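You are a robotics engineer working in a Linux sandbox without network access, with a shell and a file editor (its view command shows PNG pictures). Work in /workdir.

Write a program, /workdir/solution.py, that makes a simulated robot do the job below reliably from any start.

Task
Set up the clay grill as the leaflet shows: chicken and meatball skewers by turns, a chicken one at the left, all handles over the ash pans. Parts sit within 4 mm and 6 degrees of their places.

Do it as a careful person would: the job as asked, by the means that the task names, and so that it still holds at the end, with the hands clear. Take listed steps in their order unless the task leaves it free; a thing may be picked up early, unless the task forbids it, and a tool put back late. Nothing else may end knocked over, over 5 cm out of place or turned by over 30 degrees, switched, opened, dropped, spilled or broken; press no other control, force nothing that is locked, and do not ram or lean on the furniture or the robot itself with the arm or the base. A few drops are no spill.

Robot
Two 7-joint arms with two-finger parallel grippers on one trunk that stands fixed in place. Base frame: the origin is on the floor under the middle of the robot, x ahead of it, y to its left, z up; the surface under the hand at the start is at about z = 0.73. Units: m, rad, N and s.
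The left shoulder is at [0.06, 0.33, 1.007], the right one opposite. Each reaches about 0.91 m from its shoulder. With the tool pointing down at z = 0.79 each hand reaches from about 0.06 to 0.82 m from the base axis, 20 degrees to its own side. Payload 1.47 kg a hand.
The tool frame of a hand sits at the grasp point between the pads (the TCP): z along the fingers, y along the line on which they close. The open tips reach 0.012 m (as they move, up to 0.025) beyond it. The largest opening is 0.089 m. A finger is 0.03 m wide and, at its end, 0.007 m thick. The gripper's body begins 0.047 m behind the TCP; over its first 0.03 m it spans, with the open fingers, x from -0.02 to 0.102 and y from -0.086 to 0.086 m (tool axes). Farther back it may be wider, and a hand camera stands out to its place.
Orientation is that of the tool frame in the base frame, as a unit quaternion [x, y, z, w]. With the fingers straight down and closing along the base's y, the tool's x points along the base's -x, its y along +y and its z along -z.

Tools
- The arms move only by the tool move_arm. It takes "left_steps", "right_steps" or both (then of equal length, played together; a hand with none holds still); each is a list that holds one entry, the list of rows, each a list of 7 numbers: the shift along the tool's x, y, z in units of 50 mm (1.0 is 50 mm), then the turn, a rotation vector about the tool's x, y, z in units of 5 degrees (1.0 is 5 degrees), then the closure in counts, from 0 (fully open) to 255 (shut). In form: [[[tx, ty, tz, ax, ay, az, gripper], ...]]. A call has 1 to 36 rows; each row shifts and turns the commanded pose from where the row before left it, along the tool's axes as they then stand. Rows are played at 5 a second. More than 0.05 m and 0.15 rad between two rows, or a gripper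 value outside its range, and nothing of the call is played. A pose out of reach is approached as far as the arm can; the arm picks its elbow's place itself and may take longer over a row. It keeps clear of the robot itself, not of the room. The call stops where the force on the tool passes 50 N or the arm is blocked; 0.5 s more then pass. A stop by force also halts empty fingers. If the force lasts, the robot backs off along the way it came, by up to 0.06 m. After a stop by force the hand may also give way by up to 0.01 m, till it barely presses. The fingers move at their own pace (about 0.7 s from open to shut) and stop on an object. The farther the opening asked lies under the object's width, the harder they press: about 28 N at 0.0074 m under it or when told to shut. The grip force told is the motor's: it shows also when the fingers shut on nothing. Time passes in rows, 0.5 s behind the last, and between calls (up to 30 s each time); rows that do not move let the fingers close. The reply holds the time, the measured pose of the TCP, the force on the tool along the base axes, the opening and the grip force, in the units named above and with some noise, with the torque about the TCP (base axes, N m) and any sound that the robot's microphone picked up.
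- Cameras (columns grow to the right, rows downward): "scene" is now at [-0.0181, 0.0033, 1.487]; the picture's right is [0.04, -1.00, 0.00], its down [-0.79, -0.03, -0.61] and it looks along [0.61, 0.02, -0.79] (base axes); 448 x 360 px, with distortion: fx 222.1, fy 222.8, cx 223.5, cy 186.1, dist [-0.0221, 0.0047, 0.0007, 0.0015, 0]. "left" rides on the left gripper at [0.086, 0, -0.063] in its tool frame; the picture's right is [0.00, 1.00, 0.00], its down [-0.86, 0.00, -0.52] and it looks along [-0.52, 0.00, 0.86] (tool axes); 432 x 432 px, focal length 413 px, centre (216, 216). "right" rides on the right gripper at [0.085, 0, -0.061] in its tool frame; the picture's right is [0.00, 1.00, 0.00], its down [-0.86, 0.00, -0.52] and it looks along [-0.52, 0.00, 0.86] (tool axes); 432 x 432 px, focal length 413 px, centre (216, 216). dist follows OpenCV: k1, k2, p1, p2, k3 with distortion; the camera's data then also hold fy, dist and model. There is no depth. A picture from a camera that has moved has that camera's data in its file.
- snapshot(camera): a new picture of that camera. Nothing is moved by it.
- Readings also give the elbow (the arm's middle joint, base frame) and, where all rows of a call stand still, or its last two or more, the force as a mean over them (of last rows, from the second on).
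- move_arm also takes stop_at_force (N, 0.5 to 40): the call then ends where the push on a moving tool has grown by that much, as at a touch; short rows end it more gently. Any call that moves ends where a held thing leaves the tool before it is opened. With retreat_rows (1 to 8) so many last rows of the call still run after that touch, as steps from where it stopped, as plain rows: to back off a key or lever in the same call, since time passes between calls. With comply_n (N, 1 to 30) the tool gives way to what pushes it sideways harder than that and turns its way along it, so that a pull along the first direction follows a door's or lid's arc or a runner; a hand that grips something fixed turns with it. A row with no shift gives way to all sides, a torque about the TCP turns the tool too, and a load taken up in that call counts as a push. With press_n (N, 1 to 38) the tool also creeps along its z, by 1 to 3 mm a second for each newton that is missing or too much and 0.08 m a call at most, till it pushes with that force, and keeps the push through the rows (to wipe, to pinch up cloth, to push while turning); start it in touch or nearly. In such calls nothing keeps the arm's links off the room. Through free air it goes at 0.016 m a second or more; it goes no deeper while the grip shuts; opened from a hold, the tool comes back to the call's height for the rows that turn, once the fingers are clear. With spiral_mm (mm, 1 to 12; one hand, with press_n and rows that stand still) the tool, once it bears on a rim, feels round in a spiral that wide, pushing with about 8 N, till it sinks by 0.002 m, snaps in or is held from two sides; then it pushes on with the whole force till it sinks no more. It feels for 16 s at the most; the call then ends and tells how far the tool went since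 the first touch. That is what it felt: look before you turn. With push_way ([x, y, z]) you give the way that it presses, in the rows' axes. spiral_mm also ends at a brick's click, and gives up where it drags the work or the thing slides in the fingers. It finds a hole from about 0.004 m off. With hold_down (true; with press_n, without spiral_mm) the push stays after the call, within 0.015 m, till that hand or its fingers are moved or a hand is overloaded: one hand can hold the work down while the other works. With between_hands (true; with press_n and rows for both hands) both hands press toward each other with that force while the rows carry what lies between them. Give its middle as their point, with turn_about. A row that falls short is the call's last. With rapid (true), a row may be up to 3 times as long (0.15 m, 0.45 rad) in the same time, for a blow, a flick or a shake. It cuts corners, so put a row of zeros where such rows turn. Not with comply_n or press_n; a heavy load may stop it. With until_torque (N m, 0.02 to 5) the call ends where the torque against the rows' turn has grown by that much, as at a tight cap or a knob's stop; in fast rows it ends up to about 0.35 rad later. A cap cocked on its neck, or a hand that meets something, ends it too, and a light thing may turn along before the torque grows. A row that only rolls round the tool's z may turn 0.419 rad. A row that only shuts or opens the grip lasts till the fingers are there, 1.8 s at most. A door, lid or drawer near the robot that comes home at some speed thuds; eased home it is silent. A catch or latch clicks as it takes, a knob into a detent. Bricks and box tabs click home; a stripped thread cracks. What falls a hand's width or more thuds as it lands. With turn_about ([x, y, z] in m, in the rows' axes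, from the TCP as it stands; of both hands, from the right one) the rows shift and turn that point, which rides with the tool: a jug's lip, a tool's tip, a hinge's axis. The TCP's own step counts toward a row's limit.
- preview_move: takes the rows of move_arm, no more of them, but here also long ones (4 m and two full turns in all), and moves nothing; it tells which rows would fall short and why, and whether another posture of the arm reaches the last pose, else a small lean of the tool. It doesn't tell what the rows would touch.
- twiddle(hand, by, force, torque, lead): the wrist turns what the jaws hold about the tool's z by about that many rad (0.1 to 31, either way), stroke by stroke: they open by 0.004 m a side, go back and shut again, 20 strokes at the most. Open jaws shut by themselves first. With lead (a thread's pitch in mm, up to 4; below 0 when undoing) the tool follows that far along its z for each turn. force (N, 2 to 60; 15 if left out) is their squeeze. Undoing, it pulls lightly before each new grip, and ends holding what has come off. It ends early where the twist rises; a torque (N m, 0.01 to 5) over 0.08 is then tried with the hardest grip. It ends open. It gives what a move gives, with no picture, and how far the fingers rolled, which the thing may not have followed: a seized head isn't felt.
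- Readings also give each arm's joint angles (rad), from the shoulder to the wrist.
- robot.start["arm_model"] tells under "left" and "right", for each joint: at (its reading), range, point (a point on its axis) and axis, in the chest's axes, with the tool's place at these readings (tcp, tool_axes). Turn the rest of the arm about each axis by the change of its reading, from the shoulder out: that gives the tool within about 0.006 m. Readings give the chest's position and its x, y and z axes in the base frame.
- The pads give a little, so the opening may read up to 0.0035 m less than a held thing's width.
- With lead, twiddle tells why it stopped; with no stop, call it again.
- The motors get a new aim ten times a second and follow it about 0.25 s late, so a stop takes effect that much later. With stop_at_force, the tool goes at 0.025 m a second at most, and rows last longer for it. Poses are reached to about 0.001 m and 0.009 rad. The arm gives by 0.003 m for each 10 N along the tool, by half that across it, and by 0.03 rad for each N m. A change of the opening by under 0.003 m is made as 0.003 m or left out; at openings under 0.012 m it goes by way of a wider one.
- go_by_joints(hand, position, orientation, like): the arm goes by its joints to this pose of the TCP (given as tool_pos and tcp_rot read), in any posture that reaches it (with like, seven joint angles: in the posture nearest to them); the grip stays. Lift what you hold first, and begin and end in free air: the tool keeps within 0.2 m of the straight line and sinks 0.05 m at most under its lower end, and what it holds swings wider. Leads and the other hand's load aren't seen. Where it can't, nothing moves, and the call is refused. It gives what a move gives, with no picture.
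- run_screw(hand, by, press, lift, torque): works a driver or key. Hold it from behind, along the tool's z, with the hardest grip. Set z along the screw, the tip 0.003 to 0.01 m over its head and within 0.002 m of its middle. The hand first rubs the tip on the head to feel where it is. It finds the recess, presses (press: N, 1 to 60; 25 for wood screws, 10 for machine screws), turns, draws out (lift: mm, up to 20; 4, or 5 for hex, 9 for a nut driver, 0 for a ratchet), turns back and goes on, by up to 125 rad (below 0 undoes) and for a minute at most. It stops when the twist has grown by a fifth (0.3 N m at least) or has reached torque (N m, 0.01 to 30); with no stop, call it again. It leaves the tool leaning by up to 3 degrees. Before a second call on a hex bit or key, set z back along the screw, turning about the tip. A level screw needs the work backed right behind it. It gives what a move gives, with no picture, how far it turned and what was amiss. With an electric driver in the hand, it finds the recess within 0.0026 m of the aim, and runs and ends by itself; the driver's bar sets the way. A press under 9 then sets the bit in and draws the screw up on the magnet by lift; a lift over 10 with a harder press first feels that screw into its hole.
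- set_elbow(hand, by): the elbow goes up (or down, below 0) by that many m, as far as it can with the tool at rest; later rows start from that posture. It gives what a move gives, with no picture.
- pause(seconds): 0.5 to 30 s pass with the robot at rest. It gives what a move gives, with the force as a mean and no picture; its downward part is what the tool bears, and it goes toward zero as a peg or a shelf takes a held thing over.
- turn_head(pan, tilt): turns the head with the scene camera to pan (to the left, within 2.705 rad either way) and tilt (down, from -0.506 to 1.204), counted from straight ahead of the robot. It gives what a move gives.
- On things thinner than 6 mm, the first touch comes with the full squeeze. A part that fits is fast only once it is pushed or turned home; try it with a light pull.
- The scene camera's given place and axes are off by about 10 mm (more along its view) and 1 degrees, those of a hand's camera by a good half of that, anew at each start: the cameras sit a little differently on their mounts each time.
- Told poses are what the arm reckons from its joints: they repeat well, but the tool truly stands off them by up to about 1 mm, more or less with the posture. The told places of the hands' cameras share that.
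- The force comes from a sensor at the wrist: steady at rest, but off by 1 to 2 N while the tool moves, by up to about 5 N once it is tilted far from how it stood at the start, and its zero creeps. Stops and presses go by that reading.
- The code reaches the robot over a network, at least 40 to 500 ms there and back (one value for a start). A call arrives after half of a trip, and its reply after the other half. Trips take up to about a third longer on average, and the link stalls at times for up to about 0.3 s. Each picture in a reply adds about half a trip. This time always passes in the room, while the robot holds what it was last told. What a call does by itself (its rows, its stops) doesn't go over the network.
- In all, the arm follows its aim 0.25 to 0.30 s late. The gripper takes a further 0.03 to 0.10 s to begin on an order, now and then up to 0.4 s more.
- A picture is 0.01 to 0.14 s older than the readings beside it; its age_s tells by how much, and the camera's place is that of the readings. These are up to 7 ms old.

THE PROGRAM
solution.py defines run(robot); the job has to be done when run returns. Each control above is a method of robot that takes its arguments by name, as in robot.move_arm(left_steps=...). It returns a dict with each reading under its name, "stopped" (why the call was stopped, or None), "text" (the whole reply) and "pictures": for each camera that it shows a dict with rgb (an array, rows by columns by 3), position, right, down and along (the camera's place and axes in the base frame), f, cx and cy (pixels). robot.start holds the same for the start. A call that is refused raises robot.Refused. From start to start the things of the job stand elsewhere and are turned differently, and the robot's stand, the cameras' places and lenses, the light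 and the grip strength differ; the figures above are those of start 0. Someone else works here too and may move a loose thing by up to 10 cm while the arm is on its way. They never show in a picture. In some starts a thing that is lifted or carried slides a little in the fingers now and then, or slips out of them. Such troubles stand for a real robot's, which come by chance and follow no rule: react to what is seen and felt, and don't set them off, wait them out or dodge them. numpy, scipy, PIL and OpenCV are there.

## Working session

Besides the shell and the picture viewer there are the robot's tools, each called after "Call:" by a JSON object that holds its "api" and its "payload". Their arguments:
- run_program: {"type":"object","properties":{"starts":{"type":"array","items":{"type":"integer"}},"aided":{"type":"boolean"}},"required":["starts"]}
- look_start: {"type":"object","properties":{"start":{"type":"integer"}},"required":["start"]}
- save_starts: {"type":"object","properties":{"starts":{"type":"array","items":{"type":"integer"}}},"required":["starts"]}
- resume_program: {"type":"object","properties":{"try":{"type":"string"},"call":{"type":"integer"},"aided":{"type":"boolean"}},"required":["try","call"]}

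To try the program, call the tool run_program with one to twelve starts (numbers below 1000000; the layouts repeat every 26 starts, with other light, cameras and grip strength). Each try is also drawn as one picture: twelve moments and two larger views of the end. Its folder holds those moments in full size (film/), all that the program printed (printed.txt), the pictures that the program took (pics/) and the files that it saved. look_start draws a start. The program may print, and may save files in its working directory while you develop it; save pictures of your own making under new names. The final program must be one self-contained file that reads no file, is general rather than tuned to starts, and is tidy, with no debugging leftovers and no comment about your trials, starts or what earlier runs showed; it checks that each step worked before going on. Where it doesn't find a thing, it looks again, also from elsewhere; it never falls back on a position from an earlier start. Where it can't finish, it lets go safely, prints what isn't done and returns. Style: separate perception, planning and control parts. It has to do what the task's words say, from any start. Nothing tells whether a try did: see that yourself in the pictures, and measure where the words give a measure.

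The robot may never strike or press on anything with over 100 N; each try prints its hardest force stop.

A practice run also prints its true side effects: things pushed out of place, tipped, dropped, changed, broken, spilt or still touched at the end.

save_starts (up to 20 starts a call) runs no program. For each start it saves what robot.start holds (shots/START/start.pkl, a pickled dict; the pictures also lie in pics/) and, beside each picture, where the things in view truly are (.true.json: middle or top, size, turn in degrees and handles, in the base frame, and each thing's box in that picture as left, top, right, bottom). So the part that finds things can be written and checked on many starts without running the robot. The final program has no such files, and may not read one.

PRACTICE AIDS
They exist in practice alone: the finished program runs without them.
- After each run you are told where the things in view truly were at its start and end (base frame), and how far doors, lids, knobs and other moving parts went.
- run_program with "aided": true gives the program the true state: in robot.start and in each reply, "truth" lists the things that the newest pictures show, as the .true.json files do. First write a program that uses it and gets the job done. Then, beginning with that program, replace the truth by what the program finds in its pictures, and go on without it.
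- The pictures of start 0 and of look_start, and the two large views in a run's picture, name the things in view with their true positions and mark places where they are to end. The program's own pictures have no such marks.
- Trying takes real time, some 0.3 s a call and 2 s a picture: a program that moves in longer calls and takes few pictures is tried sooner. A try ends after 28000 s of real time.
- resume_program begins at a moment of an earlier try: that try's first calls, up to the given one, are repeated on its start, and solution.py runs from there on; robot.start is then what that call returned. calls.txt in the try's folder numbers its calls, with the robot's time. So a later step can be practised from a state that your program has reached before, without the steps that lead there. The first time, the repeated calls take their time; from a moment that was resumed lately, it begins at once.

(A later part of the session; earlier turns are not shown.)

```bash
cd /workdir; ls; wc -l src/*
```

```text
dev
pics
runs
shots
solution.py
src
start0
tmp
  147 src/a_geometry.py
  156 src/b_shapes.py
  305 src/c_perception.py
  326 src/d_planning.py
  126 src/e_control.py
  311 src/f_job.py
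 1371 total
```

```bash
cd /workdir; cat src/a_geometry.py src/b_shapes.py
```

```text
"""Sets up a clay grill with two arms, in the order of its leaflet.

Parts of this file: geometry, shapes, perception, planning, control and the job itself.
Lengths are in mm, angles in degrees and poses are 4 x 4 matrices; only the class Arm and the
class Camera deal with the robot's own units.
"""
from dataclasses import dataclass, replace
from functools import cached_property, lru_cache
from itertools import combinations, islice, product

import cv2
import numpy as np
from scipy.optimize import least_squares
from scipy.spatial import ConvexHull
from scipy.spatial.transform import Rotation

# ------------------------------------------------------------------------------------------------
# Geometry
# ------------------------------------------------------------------------------------------------

inv = np.linalg.inv
norm = np.linalg.norm
UP = np.array([0.0, 0.0, 1.0])


def pose_of(step):
    """The pose (or poses) that a shift and a rotation vector, six numbers in all, lead to."""
    step = np.asarray(step, float)
    pose = np.tile(np.eye(4), step.shape[:-1] + (1, 1))
    pose[..., :3, :3] = Rotation.from_rotvec(step[..., 3:], degrees=True).as_matrix()
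    pose[..., :3, 3] = step[..., :3]
    return pose


def step_of(pose):
    """The reverse of pose_of."""
    return np.r_[pose[:3, 3], Rotation.from_matrix(pose[:3, :3]).as_rotvec(degrees=True)]


def shift(x=0.0, y=0.0, z=0.0):
    return pose_of([x, y, z, 0, 0, 0])


def turn(x=0.0, y=0.0, z=0.0):
    return pose_of([0, 0, 0, x, y, z])


def carry(pose, points):
    return points @ pose[:3, :3].T + pose[:3, 3]


def yaw_of(pose):
    return np.degrees(np.arctan2(pose[1, 0], pose[0, 0]))


def between(start, end, share):
    """The pose at that share of the straight way from start to end."""
    return start @ pose_of(step_of(inv(start) @ end) * share)


def box(xs, ys, zs):
    """The corners of a box; a single number stands for the range from minus to plus that."""
    spans = [(-span, span) if np.isscalar(span) else span for span in (xs, ys, zs)]
    return np.array(list(product(*spans)), float)


def mirrored(*bodies):
    """The bodies and their mirror images across the plane y = 0."""
    return [body * [1, side, 1] for body in bodies for side in (1, -1)]


def hull_planes(corners):
    planes = ConvexHull(corners).equations
    return planes[np.unique(planes.round(4) + 0.0, axis=0, return_index=True)[1]]


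def hull_edges(corners, spacing):
    """Points along the edges of a convex body, and the edges' directions there."""
    planes = hull_planes(corners)
    on_plane = np.abs(corners @ planes[:, :3].T + planes[:, 3]) < 1e-3
    points, directions = [], []
    for i, j in combinations(range(len(corners)), 2):
        if (on_plane[i] & on_plane[j]).sum() >= 2:
            edge = corners[j] - corners[i]
            count = int(np.ceil(norm(edge) / spacing))
            points += [corners[i] + edge * (k + 0.5) / count for k in range(count)]
            directions += [edge / norm(edge)] * count
    return np.array(points), np.array(directions)


class Solid:
    """A union of convex bodies, each given by its corners."""

    def __init__(self, bodies, spacing=4.0):
        self.bodies, self.spacing = bodies, spacing
        planes = [hull_planes(body) for body in bodies]
        most = max(map(len, planes))
        self.planes = np.array([np.resize(p, (most, 4)) for p in planes])
        self.corners = np.vstack(bodies)
        self.low, self.high = self.corners.min(0), self.corners.max(0)

    @cached_property
    def edges(self):
        return [np.vstack(rows) for rows in zip(*(hull_edges(body, self.spacing) for body in self.bodies))]

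    @cached_property
    def frame_points(self):
        return np.vstack([self.corners, self.edges[0]])

    @cached_property
    def inner_points(self):
        return np.vstack([body.mean(0) + share * (body - body.mean(0)) for body in self.bodies for share in (0, 0.4, 0.8)])

    def _heights(self, points):
        return self.planes[..., :3] @ points.T + self.planes[..., 3:]

    def distance(self, points):
        """How far each point is at least from the solid; below zero inside it."""
        return self._heights(points).max(1).min(0)

    def gap_to(self, points, limit):
        """The least distance of the points from the solid, up to that limit."""
        near = ((points > self.low - limit) & (points < self.high + limit)).all(1)
        return min(limit, self.distance(points[near]).min()) if near.any() else limit

    def hides(self, points, eye, swell):
        """Which points the solid, swollen by that much, hides from the eye."""
        start = self._heights(points) - swell
        rate = self._heights(eye[None]) - swell - start
        crossing = -start / np.where(np.abs(rate) < 1e-9, 1e-9, rate)
        enters = np.where(rate < 0, crossing, 0).max(1).clip(0)
        leaves = np.where(rate >= 0, crossing, 1).min(1).clip(None, 1)
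        return (enters < leaves).any(0)

    def creases(self):
        """The edge points and directions that are not buried in the union or flush with it."""
        points, directions = self.edges
        first = np.cross(directions, [0.31, 0.53, 0.79])
        first /= norm(first, axis=1, keepdims=True)
        second = np.cross(directions, first)
        angles = np.linspace(0, 2 * np.pi, 24, endpoint=False)
        filled = np.mean([self.distance(points + 0.2 * (np.cos(a) * first + np.sin(a) * second)) < 0
                          for a in angles], axis=0)
        real = (np.abs(filled - 0.5) > 0.06) & (filled < 0.9)
        return points[real], directions[real]


# ------------------------------------------------------------------------------------------------
# Shapes. Each has its origin on the table as it lies, x away from the robot and z up.
# ------------------------------------------------------------------------------------------------

TABLE_Z = 730.0
HALF_TURN = (np.eye(4), turn(z=180))


class Shape:
    """What a kind of thing looks like.

    bodies have sharp edges, lumps have none. marks are (colour, weight, xs, ys): rectangles of
    its top view, at the given height, that do or do not show that colour. alike holds the turns
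    that leave it as it was. A facing thing has its front toward the robot.
    """

    def __init__(self, name, bodies, marks, height, spacing, lumps=(), alike=HALF_TURN[:1], facing=False):
        self.name, self.marks, self.height, self.alike = name, marks, height, alike
        self.yaw_span = 120 if facing else 360 / len(alike)
        self.solid = Solid([*bodies, *lumps], spacing)
        self.points, self.directions = Solid(bodies, spacing).creases()
        self.middle = (self.solid.low + self.solid.high) / 2
        self.radius = norm(self.solid.high - self.middle)


def patch(colour, xs, ys, margin=9):
    """Marks for a rectangle of one colour with something else all round it."""
    (x0, y0, _), (x1, y1, _) = box(xs, ys, 0)[[0, -1]]
    around = [((x0 - margin, x0 - 1), ys), ((x1 + 1, x1 + margin), ys),
              (xs, (y0 - margin, y0 - 1)), (xs, (y1 + 1, y1 + margin))]
    return [(colour, 1, xs, ys)] + [(colour, -0.25, *side) for side in around]


def grill_shape():
    bodies = [box(75, 150, (25, 36)), box((53, 75), 150, (36, 115)), box((-75, -53), 150, (56, 115)),
              box((-75, 53), 26, (36, 56)), box(53, 26, (56, 60)), box(53, 6, (60, 74)),
              box((-75.3, -75), 44.5, (75, 100))]
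    bodies += mirrored(box((-75, 53), (108, 150), (36, 56)), box(53, (108, 150), (56, 60)),
                       box(53, (128, 150), (60, 105)), box(39.1, (128, 141), (105, 115)),
                       box(53, (141, 150), (105, 115)), box((-76, -75), (131.4, 151), (0, 102)))
    rim = [((-75, -53), 150), ((53, 75), 150), (53, (-150, -128)), (53, (128, 150))]
    marks = [("wood", 0.25, *side) for side in rim] + [("wood", -0.5, 50, 125)]
    marks += [("wood", -0.25, xs, 150) for xs in ((-90, -78), (78, 90))]
    return Shape("grill", bodies, marks, 115, 5.0, lumps=[box(75, 150, (0, 25))], facing=True)


def pan_shape():
    nose = np.vstack([box([118.5], 40, (0, 18.5)), box([126], 36.7, (2.5, 16))])
    bodies = [box((0, 118.5), 40, (0, 3.5)), box((0, 3), 37, (3.5, 18.5)), box((115.5, 118.5), 37, (3.5, 18.5)),
              *mirrored(box((0, 118.5), (37, 40), (3.5, 18.5))), nose,
              box((-3, 0), 45, (0, 24.5)), box((-25, -3), 8, (4.6, 20.8))]
    marks = patch("steel", (-3, 126), 40) + [("knob", 0.3, (-25, -5), 7), ("knob", -0.3, (128, 148), 7)]
    return Shape("ash pan", bodies, marks, 14, 3.0)


def grate_shape():
    bars = [(11.7, 28.5), (34.7, 45.7), (51.9, 59.5)]
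    bodies = [box((-51.5, -40), 59.5, (0, 6)), box((40, 51.5), 59.5, (0, 6)), box(40, 5.5, (0, 6))]
    bodies += mirrored(*(box(40, ys, (0, 6)) for ys in bars), box(45, (17.5, 22.5), (6, 20)))
    return Shape("fire grate", bodies, patch("black", 51.5, 59.5), 6, 3.0, alike=HALF_TURN)


def coal_shape():
    ring = [(16.5 * np.cos(a), 14.3 + 16.5 * np.sin(a)) for a in np.radians(range(0, 360, 60))]
    prism = np.array([(x, y, z) for x in (-25.7, 25.7) for y, z in ring])
    return Shape("charcoal stick", [prism], patch("black", 26, 17), 18, 2.0, alike=HALF_TURN)


NOTCHES = (110, 66, 22, -22, -66, -110)


def rail_shape():
    feet = [140, *(y + side * 3.55 for y in NOTCHES for side in (1, -1)), -140]
    tops = [135.3, *(y + side * 7.85 for y in NOTCHES for side in (1, -1)), -135.3]
    teeth = [np.vstack([box(6, feet[i:i + 2], [14]), box(6, tops[i:i + 2], [22])]) for i in range(0, 14, 2)]
    marks = [("steel", 1, 5, 138)] + [("steel", -0.5, xs, 138) for xs in ((-18, -10), (10, 18))]
    marks += [("steel", -0.15, 6, ys) for ys in ((-155, -143), (143, 155))]
    return Shape("skewer rail", [box(6, 140, (0, 14)), *teeth], marks, 18, 3.0, alike=HALF_TURN)


SKEWER_AXIS = 8.6


def skewer_shape(name, marks):
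    heights = (SKEWER_AXIS - 2, SKEWER_AXIS + 2)
    bodies = [box((-100, -70), 4.9, heights), box((-70, 70), 2.05, heights)]
    return Shape(name, bodies, marks, 20, 1.5, lumps=[box(37, 12, (0, 20))])


def leaflet_shape():
    wedge = np.array([(x, y, z) for y in (-210, 210) for x, z in ((0, 0), (185, 0), (148, 257))], float)
    marks = [("steel", 1, (2, 30), 205), ("steel", -0.6, (-20, -4), 205)]
    marks += [("steel", -0.2, (2, 30), ys) for ys in ((-240, -220), (220, 240))]
    return Shape("leaflet", [wedge], marks, 10, 6.0, facing=True)


def carton_shape():
    marks = [("tan", 1, (3, 50), (-180, 0)), ("tan", -0.5, (-25, -4), (-180, 0)), ("tan", -0.5, (3, 50), (8, 30))]
    return Shape("carton", [box((0, 120), (-220, 0), (0, 142))], marks, 0, 6.0, facing=True)


GRILL, PAN, GRATE, COAL, RAIL = grill_shape(), pan_shape(), grate_shape(), coal_shape(), rail_shape()
LEAFLET, CARTON = leaflet_shape(), carton_shape()
BOARD = Shape("board", [box(85, 81.5, (0, 8))], patch("tan", 85, 81), 8, 5.0, alike=HALF_TURN)
MEATBALLS = skewer_shape("meatball skewer", patch("meat", 34, 10))
CHICKEN = skewer_shape("chicken skewer", [("leek", 0.5, (9, 19), 10), ("leek", 0.5, (-19, -9), 10),
                                          ("leek", -0.2, 4, 8), ("leek", -0.2, (25, 35), 8),
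                                          ("leek", -0.2, (-35, -25), 8), ("wood", -0.3, 36, 9),
                                          ("leek", -0.3, 30, (15, 24)), ("leek", -0.3, 30, (-24, -15))])
SKEWERS = (CHICKEN, MEATBALLS)

FULL_OPENING = 88.8


def fingertip(opening):
    """How far the fingertips reach beyond the grasp point; the fingers swing on links."""
    return np.sqrt(55 ** 2 - (opening / 2 - 9) ** 2) - 29.9


def finger_bodies(opening):
    half, tip = opening / 2, fingertip(opening)
    pivot = box(14, (half, half + 17), (tip - 52, tip - 42))
    knuckle = box(7, (half + 28, half + 47 + (FULL_OPENING - opening) / 18), (tip - 82, tip - 71))
    return mirrored(box(15.5, (half, half + 7), (tip - 42, tip)), box(9, (half, half + 14), (tip - 42, tip - 9)),
                    np.vstack([pivot, knuckle]))


@lru_cache(maxsize=None)
def hand_solid(opening):
    """The hand with its camera and flange, in the tool frame and a little larger than it is."""
    def ring(xs, y, z, corner):
        return np.vstack([box(xs, y - corner, [z]), box((xs[0] + corner, xs[1] - corner), y, [z])])

    palm = np.vstack([ring((-22, 31), 46, -45, 6), ring((-25, 33), 55.5, -56, 7), ring((-39, 39), 55, -150, 14)])
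    lens = carry(shift(86, 0, -63) @ turn(y=-31), box(16, 16, (-28, 5)))
    stalk = np.vstack([box((80, 100), 6, [-88]), box((30, 44), 6, [-135])])
    flange = np.vstack([ring((-46, 46), 46, z, 22) for z in (-150, -290)])
    return Solid([*finger_bodies(opening), palm, box((-58.5, -30), 22, (-121, -80.5)), lens, stalk, flange])


@dataclass(eq=False)
class Thing:
    """Something on the table; a part that is in its place has seated set."""
    shape: Shape
    pose: np.ndarray
    seated: bool = False

    @property
    def middle(self):
        return carry(self.pose, self.shape.middle)

    @property
    def top(self):
        return carry(self.pose, self.shape.solid.corners)[:, 2].max()
```

```bash
cd /workdir; cat src/c_perception.py
```

```text
# ------------------------------------------------------------------------------------------------
# Perception
# ------------------------------------------------------------------------------------------------

EDGE_BINS = 8
FAINT_EDGE = 0.045


def soft(value, start, end):
    """Rises from 0 at start to 1 at end."""
    return np.clip((value - start) / (end - start), 0, 1)


def picture_pose(picture):
    pose = shift(*np.array(picture["position"]) * 1000)
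    axes = np.array([picture["right"], picture["down"], picture["along"]]).T
    pose[:3, :3] = Rotation.from_matrix(axes).as_matrix()
    return pose


class Camera:
    """A hand camera. mount is its told place in the tool frame, error leads on to its true place."""

    def __init__(self, picture, tool):
        self.mount = inv(tool) @ picture_pose(picture)
        self.error = np.eye(4)
        self.calibrated = False


class View:
    """One picture of a hand camera, taken with the tool at rest at that position."""

    def __init__(self, picture, camera, position, opening):
        self.camera, self.opening = camera, opening
        self.tool = picture_pose(picture) @ inv(camera.mount)
        self.tool[:3, 3] = position
        self.told = self.tool @ camera.mount
        self.focal = picture["f"]
        self.centre = np.array([picture["cx"], picture["cy"]]) - 0.5
        self.image = cv2.GaussianBlur(np.asarray(picture["rgb"], np.float32), (0, 0), 0.7)
        self.size = np.array(self.image.shape[1::-1])
        self._masks = {}

    @property
    def eye(self):
        return self.told @ self.camera.error

    def project(self, points):
        eye = self.eye
        local = (points - eye[:3, 3]) @ eye[:3, :3]
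        return local[..., :2] / np.maximum(local[..., 2:], 1.0) * self.focal + self.centre

    def shows(self, pixels):
        """Which of these pixels lie in the picture and not on the fingers."""
        margin = 7 if self.camera.calibrated else 25
        if margin not in self._masks:
            mask = np.zeros(self.image.shape[:2], np.uint8)
            for body in finger_bodies(self.opening):
                outline = cv2.convexHull(self.project(carry(self.tool, body)).round().astype(np.int32))
                cv2.fillConvexPoly(mask, outline, 1)
            mask = cv2.dilate(mask, np.ones((2 * margin + 1,) * 2, np.uint8))
            self._masks[margin] = np.pad(mask[4:-4, 4:-4] == 0, 4)
        column, row = np.moveaxis(np.clip(pixels + 0.5, 0, self.size - 1).astype(int), -1, 0)
        return self._masks[margin][row, column]

    @cached_property
    def colours(self):
        """For each colour name, how well each pixel has it. The table's green is the reference."""
        logs = np.log(self.image + 4)
        red, blue, light = logs[..., 0] - logs[..., 1], logs[..., 2] - logs[..., 1], logs.mean(2)
        table = (red < -0.03) & (blue < -0.1) & (light > 3.8)
        if table.sum() < 500:
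            table = red < np.percentile(red, 2)
        red, blue, light = (value - np.median(value[table]) for value in (red, blue, light))
        grey = soft(red, 0.03, 0.09) * soft(blue, 0.04, 0.12)
        tan = soft(red, 0.12, 0.19) * soft(blue, 0.16, 0.10)
        return {"black": soft(light, -0.25, -0.5) * np.maximum(grey, soft(light, -0.8, -1.1)),
                "steel": grey * soft(red, 0.26, 0.2) * soft(light, -0.45, -0.25),
                "knob": soft(red, 0.18, 0.3) * soft(light, -0.3, -0.6),
                "wood": tan * soft(red, 0.34, 0.29) * soft(light, 0.1, 0.3) * soft(blue, -0.2, -0.12),
                "tan": tan * soft(light, -0.45, -0.25),
                "meat": soft(red, 0.4, 0.52),
                "leek": soft(red, 0.18, 0.1) * soft(blue, -0.08, -0.17)}

    @cached_property
    def edge_distances(self):
        """For each direction, how far each pixel is from an edge that runs in it."""
        logs = np.log(cv2.GaussianBlur(self.image, (0, 0), 0.7) + 20)
        along_x, along_y = (cv2.Sobel(logs, cv2.CV_32F, *order) / 4 for order in ((1, 0), (0, 1)))
        strongest = (along_x ** 2 + along_y ** 2).argmax(2)[..., None]
        along_x, along_y = (np.take_along_axis(g, strongest, 2)[..., 0] for g in (along_x, along_y))
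        edges = cv2.Canny((along_x * 1000).astype(np.int16), (along_y * 1000).astype(np.int16),
                          700 * FAINT_EDGE, 1400 * FAINT_EDGE, L2gradient=True) > 0
        direction = np.arctan2(along_y, along_x)
        maps = []
        for angle in np.arange(EDGE_BINS) * np.pi / EDGE_BINS:
            wanted = edges & (np.abs(np.cos(direction - angle)) > 0.93)
            maps.append(cv2.distanceTransform(np.uint8(~wanted), cv2.DIST_L2, 3).clip(0, 255).astype(np.uint8))
        return np.array(maps)

    def outline(self, shape, pose, others):
        """The shape's edge points that this view should show, and their normals in the picture."""
        points = carry(pose, shape.points)
        pixels = self.project(points)
        along = self.project(points + shape.directions @ pose[:3, :3].T) - pixels
        length = norm(along, axis=1)
        scale = self.focal / norm(points - self.eye[:3, 3], axis=1)
        seen = np.flatnonzero(self.shows(pixels) & (length > 0.3 * scale))
        for solid, place, swell in [(shape.solid, pose, -0.15)] + [(t.shape.solid, t.pose, 0.0) for t in others]:
            back = inv(place)
            seen = seen[~solid.hides(carry(back, points[seen]), carry(back, self.eye[:3, 3]), swell)]
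        return shape.points[seen], along[seen, ::-1] * [1, -1] / length[seen, None]

    def nearest_edges(self, pixels, normals, reach):
        """How far along its normal the best edge is from each pixel, and how strong it is."""
        offsets = np.arange(-np.ceil(reach) - 2, np.ceil(reach) + 2.1, 0.5)
        line = pixels[:, None] + offsets[:, None] * normals[:, None]
        tangents = normals[:, None, ::-1] * [1, -1]
        profile = np.mean([cv2.remap(self.image, (line + side * tangents).astype(np.float32), None, cv2.INTER_LINEAR,
                                     borderMode=cv2.BORDER_REPLICATE) for side in (-2, -1, 0, 1, 2)], axis=0)
        slope = np.sqrt(((profile[:, 4:] - profile[:, :-4]) ** 2).mean(2)) / (profile.mean((1, 2))[:, None] + 20)
        before, here, after = slope[:, :-2], slope[:, 1:-1], slope[:, 2:]
        offsets = offsets[3:-3]
        merit = np.where((here >= before) & (here > after), np.sqrt(here) * np.exp(-0.5 * (offsets / reach) ** 2), 0)
        rows, best = np.arange(len(pixels)), merit.argmax(1)
        before, here, after = before[rows, best], here[rows, best], after[rows, best]
        fine = 0.25 * (before - after) / np.minimum(before - 2 * here + after, -1e-9)
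        return offsets[best] + fine.clip(-0.5, 0.5), np.where(merit[rows, best] > 0, here, 0)


@dataclass
class Fit:
    """A pose found in pictures; match is the share of its edge points that lie on an edge."""
    pose: np.ndarray
    match: float
    points: int


def search_pose(shape, frame, guess, spread, views, others):
    """A rough search round the guess, by steps in the given frame; returns the best step."""
    targets = []
    for view in views:
        points, normals = view.outline(shape, guess, others)
        keep = np.unique(np.linspace(0, len(points) - 1, min(len(points), 150)).astype(int))
        bins = np.round(np.arctan2(normals[keep, 1], normals[keep, 0]) / np.pi * EDGE_BINS).astype(int) % EDGE_BINS
        targets.append((view, carry(inv(frame) @ guess, points[keep]), bins))
    random = np.random.default_rng(0)
    best = np.zeros((1, 6))
    for scatter, cap, keep in ((1.0, 8, 30), (0.35, 6, 15), (0.15, 4, 6), (0.06, 3, 1)):
        steps = np.vstack([best, np.resize(best, (700, 6)) + random.normal(size=(700, 6)) * spread * scatter])
        moves = frame @ pose_of(steps)
        cost, count = np.zeros(len(steps)), 1
        for view, points, bins in targets:
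            pixels = view.project(points @ moves[:, :3, :3].transpose(0, 2, 1) + moves[:, None, :3, 3])
            column, row = np.moveaxis(np.clip(pixels + 0.5, 0, view.size - 1).astype(int), -1, 0)
            distances = np.minimum(view.edge_distances[bins, row, column], cap) / cap
            cost += np.where(view.shows(pixels), distances, 0.7).sum(1)
            count += len(points)
        cost = cost / count + 0.004 * ((steps / np.maximum(spread, 1e-6)) ** 2).sum(1)
        best = steps[cost.argsort()[:keep]]
    return best[0]


def locate(shape, guess, views, spread, others=(), frame=None):
    """Fits the shape's edges to the views.

    spread tells how far off the guess may be: three shifts and three turns in the given frame,
    by default the guess's own axes at the shape's middle. others may hide parts of it.
    """
    frame = guess @ shift(*shape.middle) if frame is None else frame
    spread, local = np.array(spread, float), inv(frame) @ guess
    step = search_pose(shape, frame, guess, spread, views, others)
    free = np.flatnonzero(spread)
    nudges = np.eye(6)[free] * 0.01
    match = count = 0
    for reach in (4, 3, 2, 1.5, 1.5):
        poses = frame @ pose_of(np.vstack([step, step + nudges])) @ local
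        slopes, misses, strengths = [], [], []
        for view in views:
            points, normals = view.outline(shape, poses[0], others)
            if len(points):
                pixels = np.array([view.project(carry(pose, points)) for pose in poses])
                miss, strength = view.nearest_edges(pixels[0], normals, reach)
                slopes.append(((pixels[1:] - pixels[0]) * normals).sum(2).T / 0.01)
                misses.append(miss)
                strengths.append(strength)
        if not slopes:
            return Fit(guess, 0.0, 0)
        slopes, misses, strengths = map(np.concatenate, (slopes, misses, strengths))
        trust = soft(strengths, 0.4 * FAINT_EDGE, 4 * FAINT_EDGE) / 2
        change, prior = np.zeros(len(free)), spread[free] ** -2.0
        for _ in range(5):
            weights = trust / (1 + ((misses - slopes @ change) / (reach / 3)) ** 2)
            change = np.linalg.solve(slopes.T * weights @ slopes + np.diag(prior),
                                     slopes.T * weights @ misses - prior * step[free])
        step[free] += change
        hits = (np.abs(misses - slopes @ change) < 1.2) & (strengths > FAINT_EDGE)
        match, count = hits.mean(), len(hits)
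    return Fit(frame @ pose_of(step) @ local, match, count)


def calibrate(camera, views, grill):
    """Finds the camera's true place on the hand from views of the grill; returns the grill's fit."""
    rim = shift(z=100)
    for spread in ((6, 6, 4, 0.6, 0.6, 1.0), (1, 1, 1, 0.3, 0.3, 0.3)):
        fits = [(view, locate(GRILL, grill, [view], spread)) for view in views]
        sightings = [(view.told, inv(view.eye) @ fit.pose @ rim) for view, fit in fits if fit.match > 0.35]
        if len(sightings) < 3:
            return None

        def misfit(unknown):
            error, back = pose_of(unknown[:6]), inv(shift(*unknown[6:9]) @ turn(z=unknown[9]) @ rim)
            gaps = [step_of(back @ told @ error @ seen) / [0.4, 0.4, 0.5, 0.2, 0.2, 0.1] for told, seen in sightings]
            return np.r_[np.ravel(gaps), unknown[:6] / [5, 5, 5, 0.6, 0.6, 0.6], unknown[8] - TABLE_Z]

        start = np.r_[step_of(camera.error), grill[:3, 3], yaw_of(grill)]
        unknown = least_squares(misfit, start, loss="soft_l1", f_scale=2.0).x
        camera.error, grill = pose_of(unknown[:6]), shift(*unknown[6:9]) @ turn(z=unknown[9])
        camera.calibrated = True
    return locate(GRILL, grill, views, (0.5, 0.5, 0.5, 0, 0, 0.2))


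class TopView:
    """The views' colours as seen straight from above, on a level plane."""
    CELL = 3.0
    LOW, HIGH = np.array([240.0, -720.0]), np.array([1080.0, 780.0])

    def __init__(self, views, height, others=()):
        xs, ys = (np.arange(low, high, self.CELL) for low, high in zip(self.LOW, self.HIGH))
        points = np.dstack([*np.meshgrid(xs, ys), np.full((len(ys), len(xs)), height)])
        nearest = np.full(points.shape[:2], np.inf)
        self.colours = {}
        for view in views:
            pixels = view.project(points)
            slant = np.where(view.shows(pixels), norm(points[..., :2] - view.eye[:2, 3], axis=2), np.inf)
            for thing in others:
                outline = cv2.convexHull(view.project(carry(thing.pose, thing.shape.solid.corners)).astype(np.int32))
                cover = cv2.fillConvexPoly(np.zeros(view.image.shape[:2], np.uint8), outline, 1)
                slant[cv2.remap(cover, pixels.astype(np.float32), None, cv2.INTER_NEAREST) > 0] = np.inf
            better = slant < nearest
            nearest[better] = slant[better]
            for name, image in view.colours.items():
                seen = cv2.remap(image.astype(np.float32), pixels.astype(np.float32), None, cv2.INTER_LINEAR)
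                self.colours[name] = np.where(better, seen, self.colours.get(name, np.float32(0)))

    def candidates(self, shape, count):
        """The places (x, y, yaw, score) where the shape's marks fit best."""
        reach = max(norm(box(xs, ys, 0), axis=1).max() for _, _, xs, ys in shape.marks)
        half = int(reach / self.CELL) + 2
        stencils = {}
        for colour, weight, xs, ys in shape.marks:
            (x0, y0, _), (x1, y1, _) = box(xs, ys, 0)[[0, -1]] / self.CELL
            cells = np.arange(-half, half + 1)
            cover = np.outer(*(soft(cells, a - 0.5, a + 0.5) * soft(cells, b + 0.5, b - 0.5) for a, b in ((y0, y1), (x0, x1))))
            stencils[colour] = stencils.get(colour, 0) + weight * cover / cover.sum()
        yaws = np.arange(-shape.yaw_span / 2, shape.yaw_span / 2, np.clip(360 / reach, 2.5, 10))
        best = best_yaw = None
        for yaw in yaws:
            spin = cv2.getRotationMatrix2D((half, half), -yaw, 1)
            score = sum(cv2.filter2D(self.colours[colour], -1, cv2.warpAffine(stencil, spin, stencil.shape),
                                     borderType=cv2.BORDER_CONSTANT) for colour, stencil in stencils.items())
            best_yaw = np.full(score.shape, yaw) if best is None else np.where(score > best, yaw, best_yaw)
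            best = score if best is None else np.maximum(score, best)
        found = []
        for _ in range(count):
            row, column = np.unravel_index(best.argmax(), best.shape)
            found.append((*(self.LOW + self.CELL * np.array([column, row])), best_yaw[row, column], best[row, column]))
            cv2.circle(best, (int(column), int(row)), 8, -1, -1)
        return found


def overlap(one, other):
    """Whether two things would take up the same room."""
    points = carry(inv(other.pose) @ one.pose, one.shape.solid.inner_points)
    same_kind = one.shape is other.shape and norm(one.middle - other.middle) < 20
    return same_kind or other.shape.solid.gap_to(points, 0) < -1.5


def find(shape, views, count, known, level=TABLE_Z):
    """Up to count things of that shape which lie at that level and are not among the known ones."""
    higher = [thing for thing in known if thing.top > level + 2]
    tall = [thing for thing in higher if thing.top > level + 40]
    top = TopView(views, level + shape.height, higher)
    fits = []
    for x, y, yaw, score in top.candidates(shape, count + 3):
        if score > 0.25:
            near = sorted(views, key=lambda view: norm(view.eye[:2, 3] - [x, y]))[:4]
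            wide = max(1, shape.radius / 70)
            for flip in HALF_TURN if shape in SKEWERS else HALF_TURN[:1]:
                guess = shift(x, y, level) @ turn(z=yaw) @ flip
                fit = locate(shape, guess, near, (4 * wide, 4 * wide, 0, 0, 0, 6 / wide), tall, frame=guess)
                fits.append((fit.match + score, fit))
                DEBUG(shape, x, y, yaw, score, fit)
    found = []
    for merit, fit in sorted(fits, key=lambda pair: -pair[0]):
        thing = Thing(shape, fit.pose)
        if len(found) < count and fit.match > 0.3 and not any(overlap(thing, t) for t in known + found):
            found.append(thing)
    return found


def DEBUG(*a):
    pass
```

```bash
cd /workdir; cat src/d_planning.py
```

```text
# ------------------------------------------------------------------------------------------------
# Planning
# ------------------------------------------------------------------------------------------------

POINT_DOWN = turn(x=180)
WRIST_REACH, WRIST_BACK, WRIST_ASIDE, WRIST_RADIUS = 643.0, 247.0, 76.0, 55.0
RELEASE_PLAY = 7.0
PAD_POINTS = np.array(list(product(np.linspace(-15.5, 15.5, 32), [0], -np.arange(40))))


@dataclass
class Seat:
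    """A part's place, and the poses through which it gets there.

    The first two poses of way are in free air, the last is the place. push is the force that ends
    the way, and it may end short by slack.
    """
    name: str
    shape: Shape
    way: list
    push: float
    slack: float = 2.8

    @property
    def pose(self):
        return self.way[-1]

    @property
    def way_out(self):
        return (self.way[0] - self.pose)[:3, 3]

    def moved(self, before, after=np.eye(4)):
        return replace(self, way=[before @ pose @ after for pose in self.way])


def leaflet_steps():
    """The seats in the grill's frame, in the leaflet's order."""
    def seat(name, shape, place, push, *offsets):
        way = [shift(*place) @ pose_of(np.r_[offset, np.zeros(6 - len(offset))]) for offset in (*offsets, ())]
        return Seat(name, shape, way, push)

    def pan(name, side):
        return seat(name, PAN, (-75, 67 * side, 36.4), 8, (-148, 0, 0), (-132, 0, 0), (-6, 0, 0))

    def grate(name, side):
        """The front edge goes in first; the walls then guide the grate past the rim and the divider."""
        return seat(name, GRATE, (0, 67 * side, 60), 10, (0, 0, 74), (2.5, -5 * side, 68, 0, -8),
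                    (2.5, -5 * side, 57, 0, -8), (-1, -5 * side, 55, 0, -8), (-1, -5 * side, 42, 0, -8),
                    (0, 0.7 * side, 24), (0, 0.7 * side, 9), (0, 0, 4))

    def rail(name, side):
        """The left end slides along the wall into its pocket, then the right end follows."""
        return seat(name, RAIL, (46 * side, 0, 105), 10, (0, 0, 28), (-3 * side, -17, 21, -2.6),
                    (-3 * side, -17, 9.5, -2.6), (0.8 * side, -17, 9.5, -2.6), (0.8 * side, 0.5, 9.5, -2.6),
                    (0.6 * side, 0.5, 3.5))

    steps = [pan("left ash pan", 1), pan("right ash pan", -1), grate("right fire grate", -1), grate("left fire grate", 1)]
    lanes = [side * (67 + y) for side in (1, -1) for y in (0, 40.3, -40.3)]
    steps += [seat(f"charcoal stick {i + 1}", COAL, (0, y, 66.8), 5, (0, 0, 62), (0, 0, 22), (0, 0, 5))
              for i, y in enumerate(lanes)]
    steps += [rail("rear rail", 1), rail("front rail", -1)]
    for first, shape in enumerate(SKEWERS):
        steps += [seat(f"{shape.name} in notch {i + 1}", shape, (0, NOTCHES[i], 121 - SKEWER_AXIS), 3,
                       (0, 0, 30), (0, 0, 15), (0, 0, 5)) for i in range(first, 6, 2)]
    return steps


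def table_seat(shape, pose):
    return Seat("free spot", shape, [shift(z=height) @ pose for height in (34, 20, 8, 0)], 4, slack=14)


@dataclass
class Grasp:
    """The tool's pose in a part's frame as it comes and once it holds, and the room between the fingers."""
    approach: np.ndarray
    hold: np.ndarray
    width: float
    span: float
    cost: float


def pinch(cost, width, yaw, tilt, floor, face, along=0.0, front=None, roll=0.0, skew=0.0):
    """A grasp whose fingers reach down to the height floor.

    The patch of the pads between the two heights of face is centred at along, unless front tells
    where their front edge stands. With roll or skew the hand comes turned about the patch, and the
    part lines up with the fingers as they shut.
    """
    lean = turn(y=-tilt) @ POINT_DOWN
    pad = carry(lean, PAD_POINTS + UP * fingertip(width))
    height = floor - pad[:, 2].min()
    patch_x = pad[(pad[:, 2] + height > face[0]) & (pad[:, 2] + height < face[1]), 0].mean()
    ahead = along - patch_x if front is None else front - pad[:, 0].max()
    hold = turn(z=yaw) @ shift(ahead, 0, height) @ lean
    pivot = turn(z=yaw) @ shift(ahead + patch_x, 0, np.mean(face))
    span = width / np.cos(np.radians(skew)) + 32 * np.tan(np.radians(abs(skew)))
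    cost += abs(roll) / 6 + abs(skew) / 6
    return Grasp(pivot @ turn(z=skew) @ turn(x=roll) @ inv(pivot) @ hold, hold, width, span, cost)


def all_grasps():
    pan = [pinch(tilt / 20, 16, 0, tilt, 2.5, (5, 21), front=-4.8) for tilt in (10, 15, 20, 25, 30, 40)]
    grate = [pinch(abs(tilt - 10) / 20 + abs(along) / 10, 45, 0, tilt, 8.5, (6, 20), along)
             for tilt in (-15, 0, 10, 18, 25, 32, 40, 48) for along in (0, 10, -10, -20)]
    coal = [pinch(abs(tilt) / 20 + floor / 10, 51.5, 90, tilt, floor, (0, 28))
            for tilt in (0, 10, -10, 20, -20) for floor in (10, 13, 16)]
    coal += [pinch(1 + abs(tilt) / 20, 51.5, 90, tilt, 4, (0, 28)) for tilt in (30, -30, 45, -45, 58, -58)]
    coal += [pinch(abs(tilt) / 30 + abs(along) / 10 + floor / 10, 33, 0, tilt, floor, (13, 16), along, roll=roll, skew=skew)
             for tilt in (-12, 0, 6, 12, 20, 30, 40, 50) for along in (0, 8, -8, 16, -16)
             for roll, floor in ((0, 3), (0, 11), (6, 10), (-6, 10), (12, 8.5), (-12, 8.5))
             for skew in (0, 15, -15, 28, -28) if not skew or (abs(along) < 10 and tilt < 25)]
    rail = [pinch(abs(tilt) / 10 + abs(along) / 12, 12, 90, tilt, 12.5, (0, 22), along, roll=roll)
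            for tilt in (0, 8, -8, 16, -16) for along in (0, 44, -44) for roll in (0, 8, -8, 16, -16)]
    skewer = [pinch(tilt / 20, 10, 0, tilt, 3 + abs(roll) / 6, (6.6, 10.6), -89, -79 if tilt < 15 else None, roll)
              for tilt in (0, 10, 22, 34, 45) for roll in (0, 7, -7, 14, -14)]
    families = {PAN: pan, GRATE: grate, COAL: coal, RAIL: rail, CHICKEN: skewer, MEATBALLS: skewer}
    return {shape: sorted(grasps, key=lambda grasp: grasp.cost) for shape, grasps in families.items()}


GRASPS = all_grasps()


def stance_of(tool):
    """A tool pose as position, lean about x and y, and yaw. The arm can move straight in these."""
    axis = np.cross(-UP, tool[:3, 2])
    lean = axis / max(norm(axis), 1e-9) * np.degrees(np.arccos(np.clip(-tool[2, 2], -1, 1)))
    return np.r_[tool[:3, 3], lean[:2], yaw_of(turn(*-lean) @ tool)]


def tool_at(stance):
    return pose_of([*stance[:5], 0]) @ turn(z=stance[5]) @ POINT_DOWN


def clearance(solid, pose, things, limit, floor=-2.0):
    """How far the solid at that pose stays from the things, up to the limit; -1 if it is under the floor."""
    points = carry(pose, solid.frame_points)
    low, high = points.min(0) - limit, points.max(0) + limit
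    gap = limit if points[:, 2].min() > TABLE_Z + floor else -1.0
    for thing in things:
        other = thing.shape.solid
        corners = carry(thing.pose, other.corners)
        if gap > 0 and (corners.min(0) < high).all() and (corners.max(0) > low).all():
            gap = min(other.gap_to(carry(inv(thing.pose), points), gap), solid.gap_to(carry(inv(pose), corners), gap))
    return gap


@dataclass
class Pickup:
    """A way to take hold of a thing: the tool's pose in its frame before and after the fingers shut."""
    approach: np.ndarray
    hold: np.ndarray
    width: float
    opening: float
    cost: float


@dataclass
class Transfer:
    pickup: Pickup
    goal: Seat
    cost: float


class Planner:
    """Finds poses and ways that one arm can reach and that keep clear of the things."""

    def __init__(self, shoulder, things):
        self.shoulder, self.things = shoulder, things

    def wrist(self, tool):
        axis = tool[:3, 2]
        flange = tool[:3, 3] - WRIST_BACK * axis
        aside = (self.shoulder - flange) - (self.shoulder - flange) @ axis * axis
        return flange + WRIST_ASIDE * aside / max(norm(aside), 1.0)

    def overreach(self, tool):
        return norm(self.wrist(tool) - self.shoulder) - WRIST_REACH

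    def bearing(self, point):
        return np.degrees(np.arctan2(*(point - self.shoulder)[1::-1]))

    def twist(self, tool):
        return abs(stance_of(tool)[5] - self.bearing(tool[:3, 3]))

    def room(self, tool, opening, limit, leave_out=None):
        """The clearance of the hand and the wrist at that pose; -1 if it is out of reach."""
        if self.overreach(tool) > 0 or self.twist(tool) > 140:
            return -1.0
        things = [thing for thing in self.things if thing is not leave_out]
        wrist = self.wrist(tool)
        forearm = np.linspace(wrist, wrist + 0.25 * (self.shoulder - wrist), 5)
        gaps = [thing.shape.solid.gap_to(carry(inv(thing.pose), forearm), WRIST_RADIUS + limit) for thing in things]
        gap = min([wrist[2] - TABLE_Z, *gaps]) - WRIST_RADIUS
        return min(gap, clearance(hand_solid(round(opening)), tool, things, limit, floor=1.4))

    def _strain(self, tool, gap):
        return (self.twist(tool) / 100) ** 2 + soft(self.overreach(tool), -25, 0) + 3 * soft(gap, 7, 0) ** 2

    def _passage(self, tool, offset, opening, thing):
        """The least clearance on the straight way from the tool's pose to that offset."""
        gap = 7.0
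        for share in (0, 0.3, 0.6, 1):
            if gap > 0:
                gap = min(gap, self.room(shift(*offset * share) @ tool, opening, gap, thing))
        return gap

    def pickups(self, thing):
        """The best ways to take hold of the thing where it lies, for each width of grasp."""
        found = []
        for grasp, same in product(GRASPS[thing.shape], thing.shape.alike):
            if sum(pickup.width == grasp.width and pickup.cost < grasp.cost + 1.5 for pickup in found) >= 16:
                continue
            tool = thing.pose @ same @ grasp.approach
            for play, cost in ((16, 0.0), (8, 0.7)):
                gap = self._passage(tool, UP * 45, grasp.span + play, thing)
                if gap > 1.5:
                    cost += grasp.cost + self._strain(tool, gap)
                    found.append(Pickup(same @ grasp.approach, same @ grasp.hold, grasp.width, grasp.span + play, cost))
                if gap > 4 or self.overreach(tool) > 0:
                    break
        return sorted(found, key=lambda pickup: pickup.cost)

    def transfer(self, thing, seat, pickups=None):
        """The best way to take the thing to the seat in one grasp, or None."""
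        best = None
        for pickup in self.pickups(thing) if pickups is None else pickups:
            if best and pickup.cost > best.cost:
                break
            for same in thing.shape.alike:
                tool = seat.pose @ same @ pickup.hold
                gap = self._passage(tool, seat.way_out, pickup.width + RELEASE_PLAY, thing)
                cost = pickup.cost + self._strain(tool, gap)
                if gap > 1.0 and (best is None or cost < best.cost):
                    best = Transfer(pickup, seat.moved(np.eye(4), same), cost)
        return best

    def free_spots(self, thing, yaw, toward):
        """Poses on the table with room round the thing, the nearest to it and to that point first."""
        others = [other for other in self.things if other is not thing]
        spots = [np.array([x, y, TABLE_Z]) for x in range(390, 730, 30) for y in range(-510, 540, 30)]
        for spot in sorted(spots, key=lambda spot: norm(spot - thing.middle) + norm(spot - toward) / 2):
            pose = shift(*spot) @ turn(z=yaw) @ shift(*-thing.shape.middle[:2])
            if clearance(thing.shape.solid, pose, others, 45) >= 45:
                yield pose

    def free_spot(self, thing, load_pose, width):
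        """A seat on the table for the thing that the hand holds."""
        for pose in self.free_spots(thing, yaw_of(thing.pose), self.shoulder):
            if self.room(pose @ inv(load_pose), width + RELEASE_PLAY, 7, thing) > 1:
                return table_seat(thing.shape, pose)
        return None

    def staging(self, thing, seat, finishers):
        """A way to put the thing on a free spot of the table from which one of the finishers can seat it."""
        pickups = self.pickups(thing)
        others = [other for other in self.things if other is not thing]
        for pose in islice(self.free_spots(thing, yaw_of(seat.pose), seat.pose[:3, 3]), 40 if pickups else 0):
            plan = self.transfer(thing, table_seat(thing.shape, pose), pickups[:8])
            staged = Thing(thing.shape, pose)
            if plan and any(Planner(other.shoulder, others).transfer(staged, seat) for other in finishers):
                return plan
        return None

    def viewpoint(self, camera, point, distances, stances, opening):
        """A pose from which the camera sees the point; stances are (lean x, lean y, yaw) to try."""
        mount = camera.mount @ camera.error
        blinds = [thing for thing in self.things if thing.shape.solid.high[2] > 100]
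        for stance, distance in product(stances, distances):
            tool = tool_at([0, 0, 0, *stance])
            tool = shift(*point - carry(tool @ mount, UP * distance)) @ tool
            lens = (tool @ mount)[:3, 3]
            hidden = any(t.shape.solid.hides(carry(inv(t.pose), point[None]), carry(inv(t.pose), lens), 0)[0] for t in blinds)
            if not hidden and self.room(tool, opening, 12) >= 12:
                return tool
        return None

    def leaning(self, point, lean, yaw):
        """The stance with that yaw whose fingers lean away from the shoulder."""
        bearing = np.radians(self.bearing(point))
        return lean * np.sin(bearing), -lean * np.cos(bearing), yaw

    def in_reach(self, tool, spare=0.0):
        """The pose, drawn toward the shoulder as far as is needed to reach it."""
        for _ in range(3):
            inward = (self.shoulder - self.wrist(tool)) * [1, 1, 0]
            tool = shift(*inward / norm(inward) * max(0, self.overreach(tool) + spare)) @ tool
        return tool

    def line(self, start, end, shares):
        first, last = stance_of(start), stance_of(end)
        return [self.in_reach(tool_at(first + (last - first) * share)) for share in shares]

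    def route(self, start, goal, opening, load=None, load_pose=None):
        """Corner poses from start to goal. load is a held thing, at load_pose in the tool frame."""
        others = [thing for thing in self.things if thing is not load]

        def gap(tool):
            hand = self.room(self.in_reach(tool, 0.3), opening, 15, load)
            return min(hand, clearance(load.shape.solid, tool @ load_pose, others, 15)) if load and hand > 0 else hand

        wanted = [np.clip(gap(end) - 1.5, 0.2, 12) for end in (start, goal)]
        best, best_margin = None, -np.inf
        for back, height in product((0, 70), (0, 90, 130, 170, 210, 260, 320)):
            corners = [start, *(self.in_reach(shift(-back, 0, max(0, TABLE_Z + height - end[2, 3])) @ end)
                                for end in (start, goal)), goal]
            margin = np.inf
            for first, last in zip(corners, corners[1:]):
                count = int(way_length(first, last, 14, 5)) + 1
                for tool in self.line(first, last, (np.arange(count) + 0.5) / count):
                    aside = [norm((tool - end)[:2, 3]) + way_length(tool, end, np.inf, 0.5) for end in (start, goal)]
                    margin = min(margin, gap(tool) - min(12, *(w + 0.3 * a for w, a in zip(wanted, aside))))
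                    if margin < min(0, best_margin):
                        break
            if margin > best_margin:
                best, best_margin = corners[1:], margin
            if margin >= 0:
                break
        return best


def way_length(start, end, unit_shift, unit_turn):
    """The way between two tool poses in steps of that shift or that turn, whichever takes more."""
    change = stance_of(end) - stance_of(start)
    return max(norm(change[:3]) / unit_shift, norm(change[3:]) / unit_turn)
```

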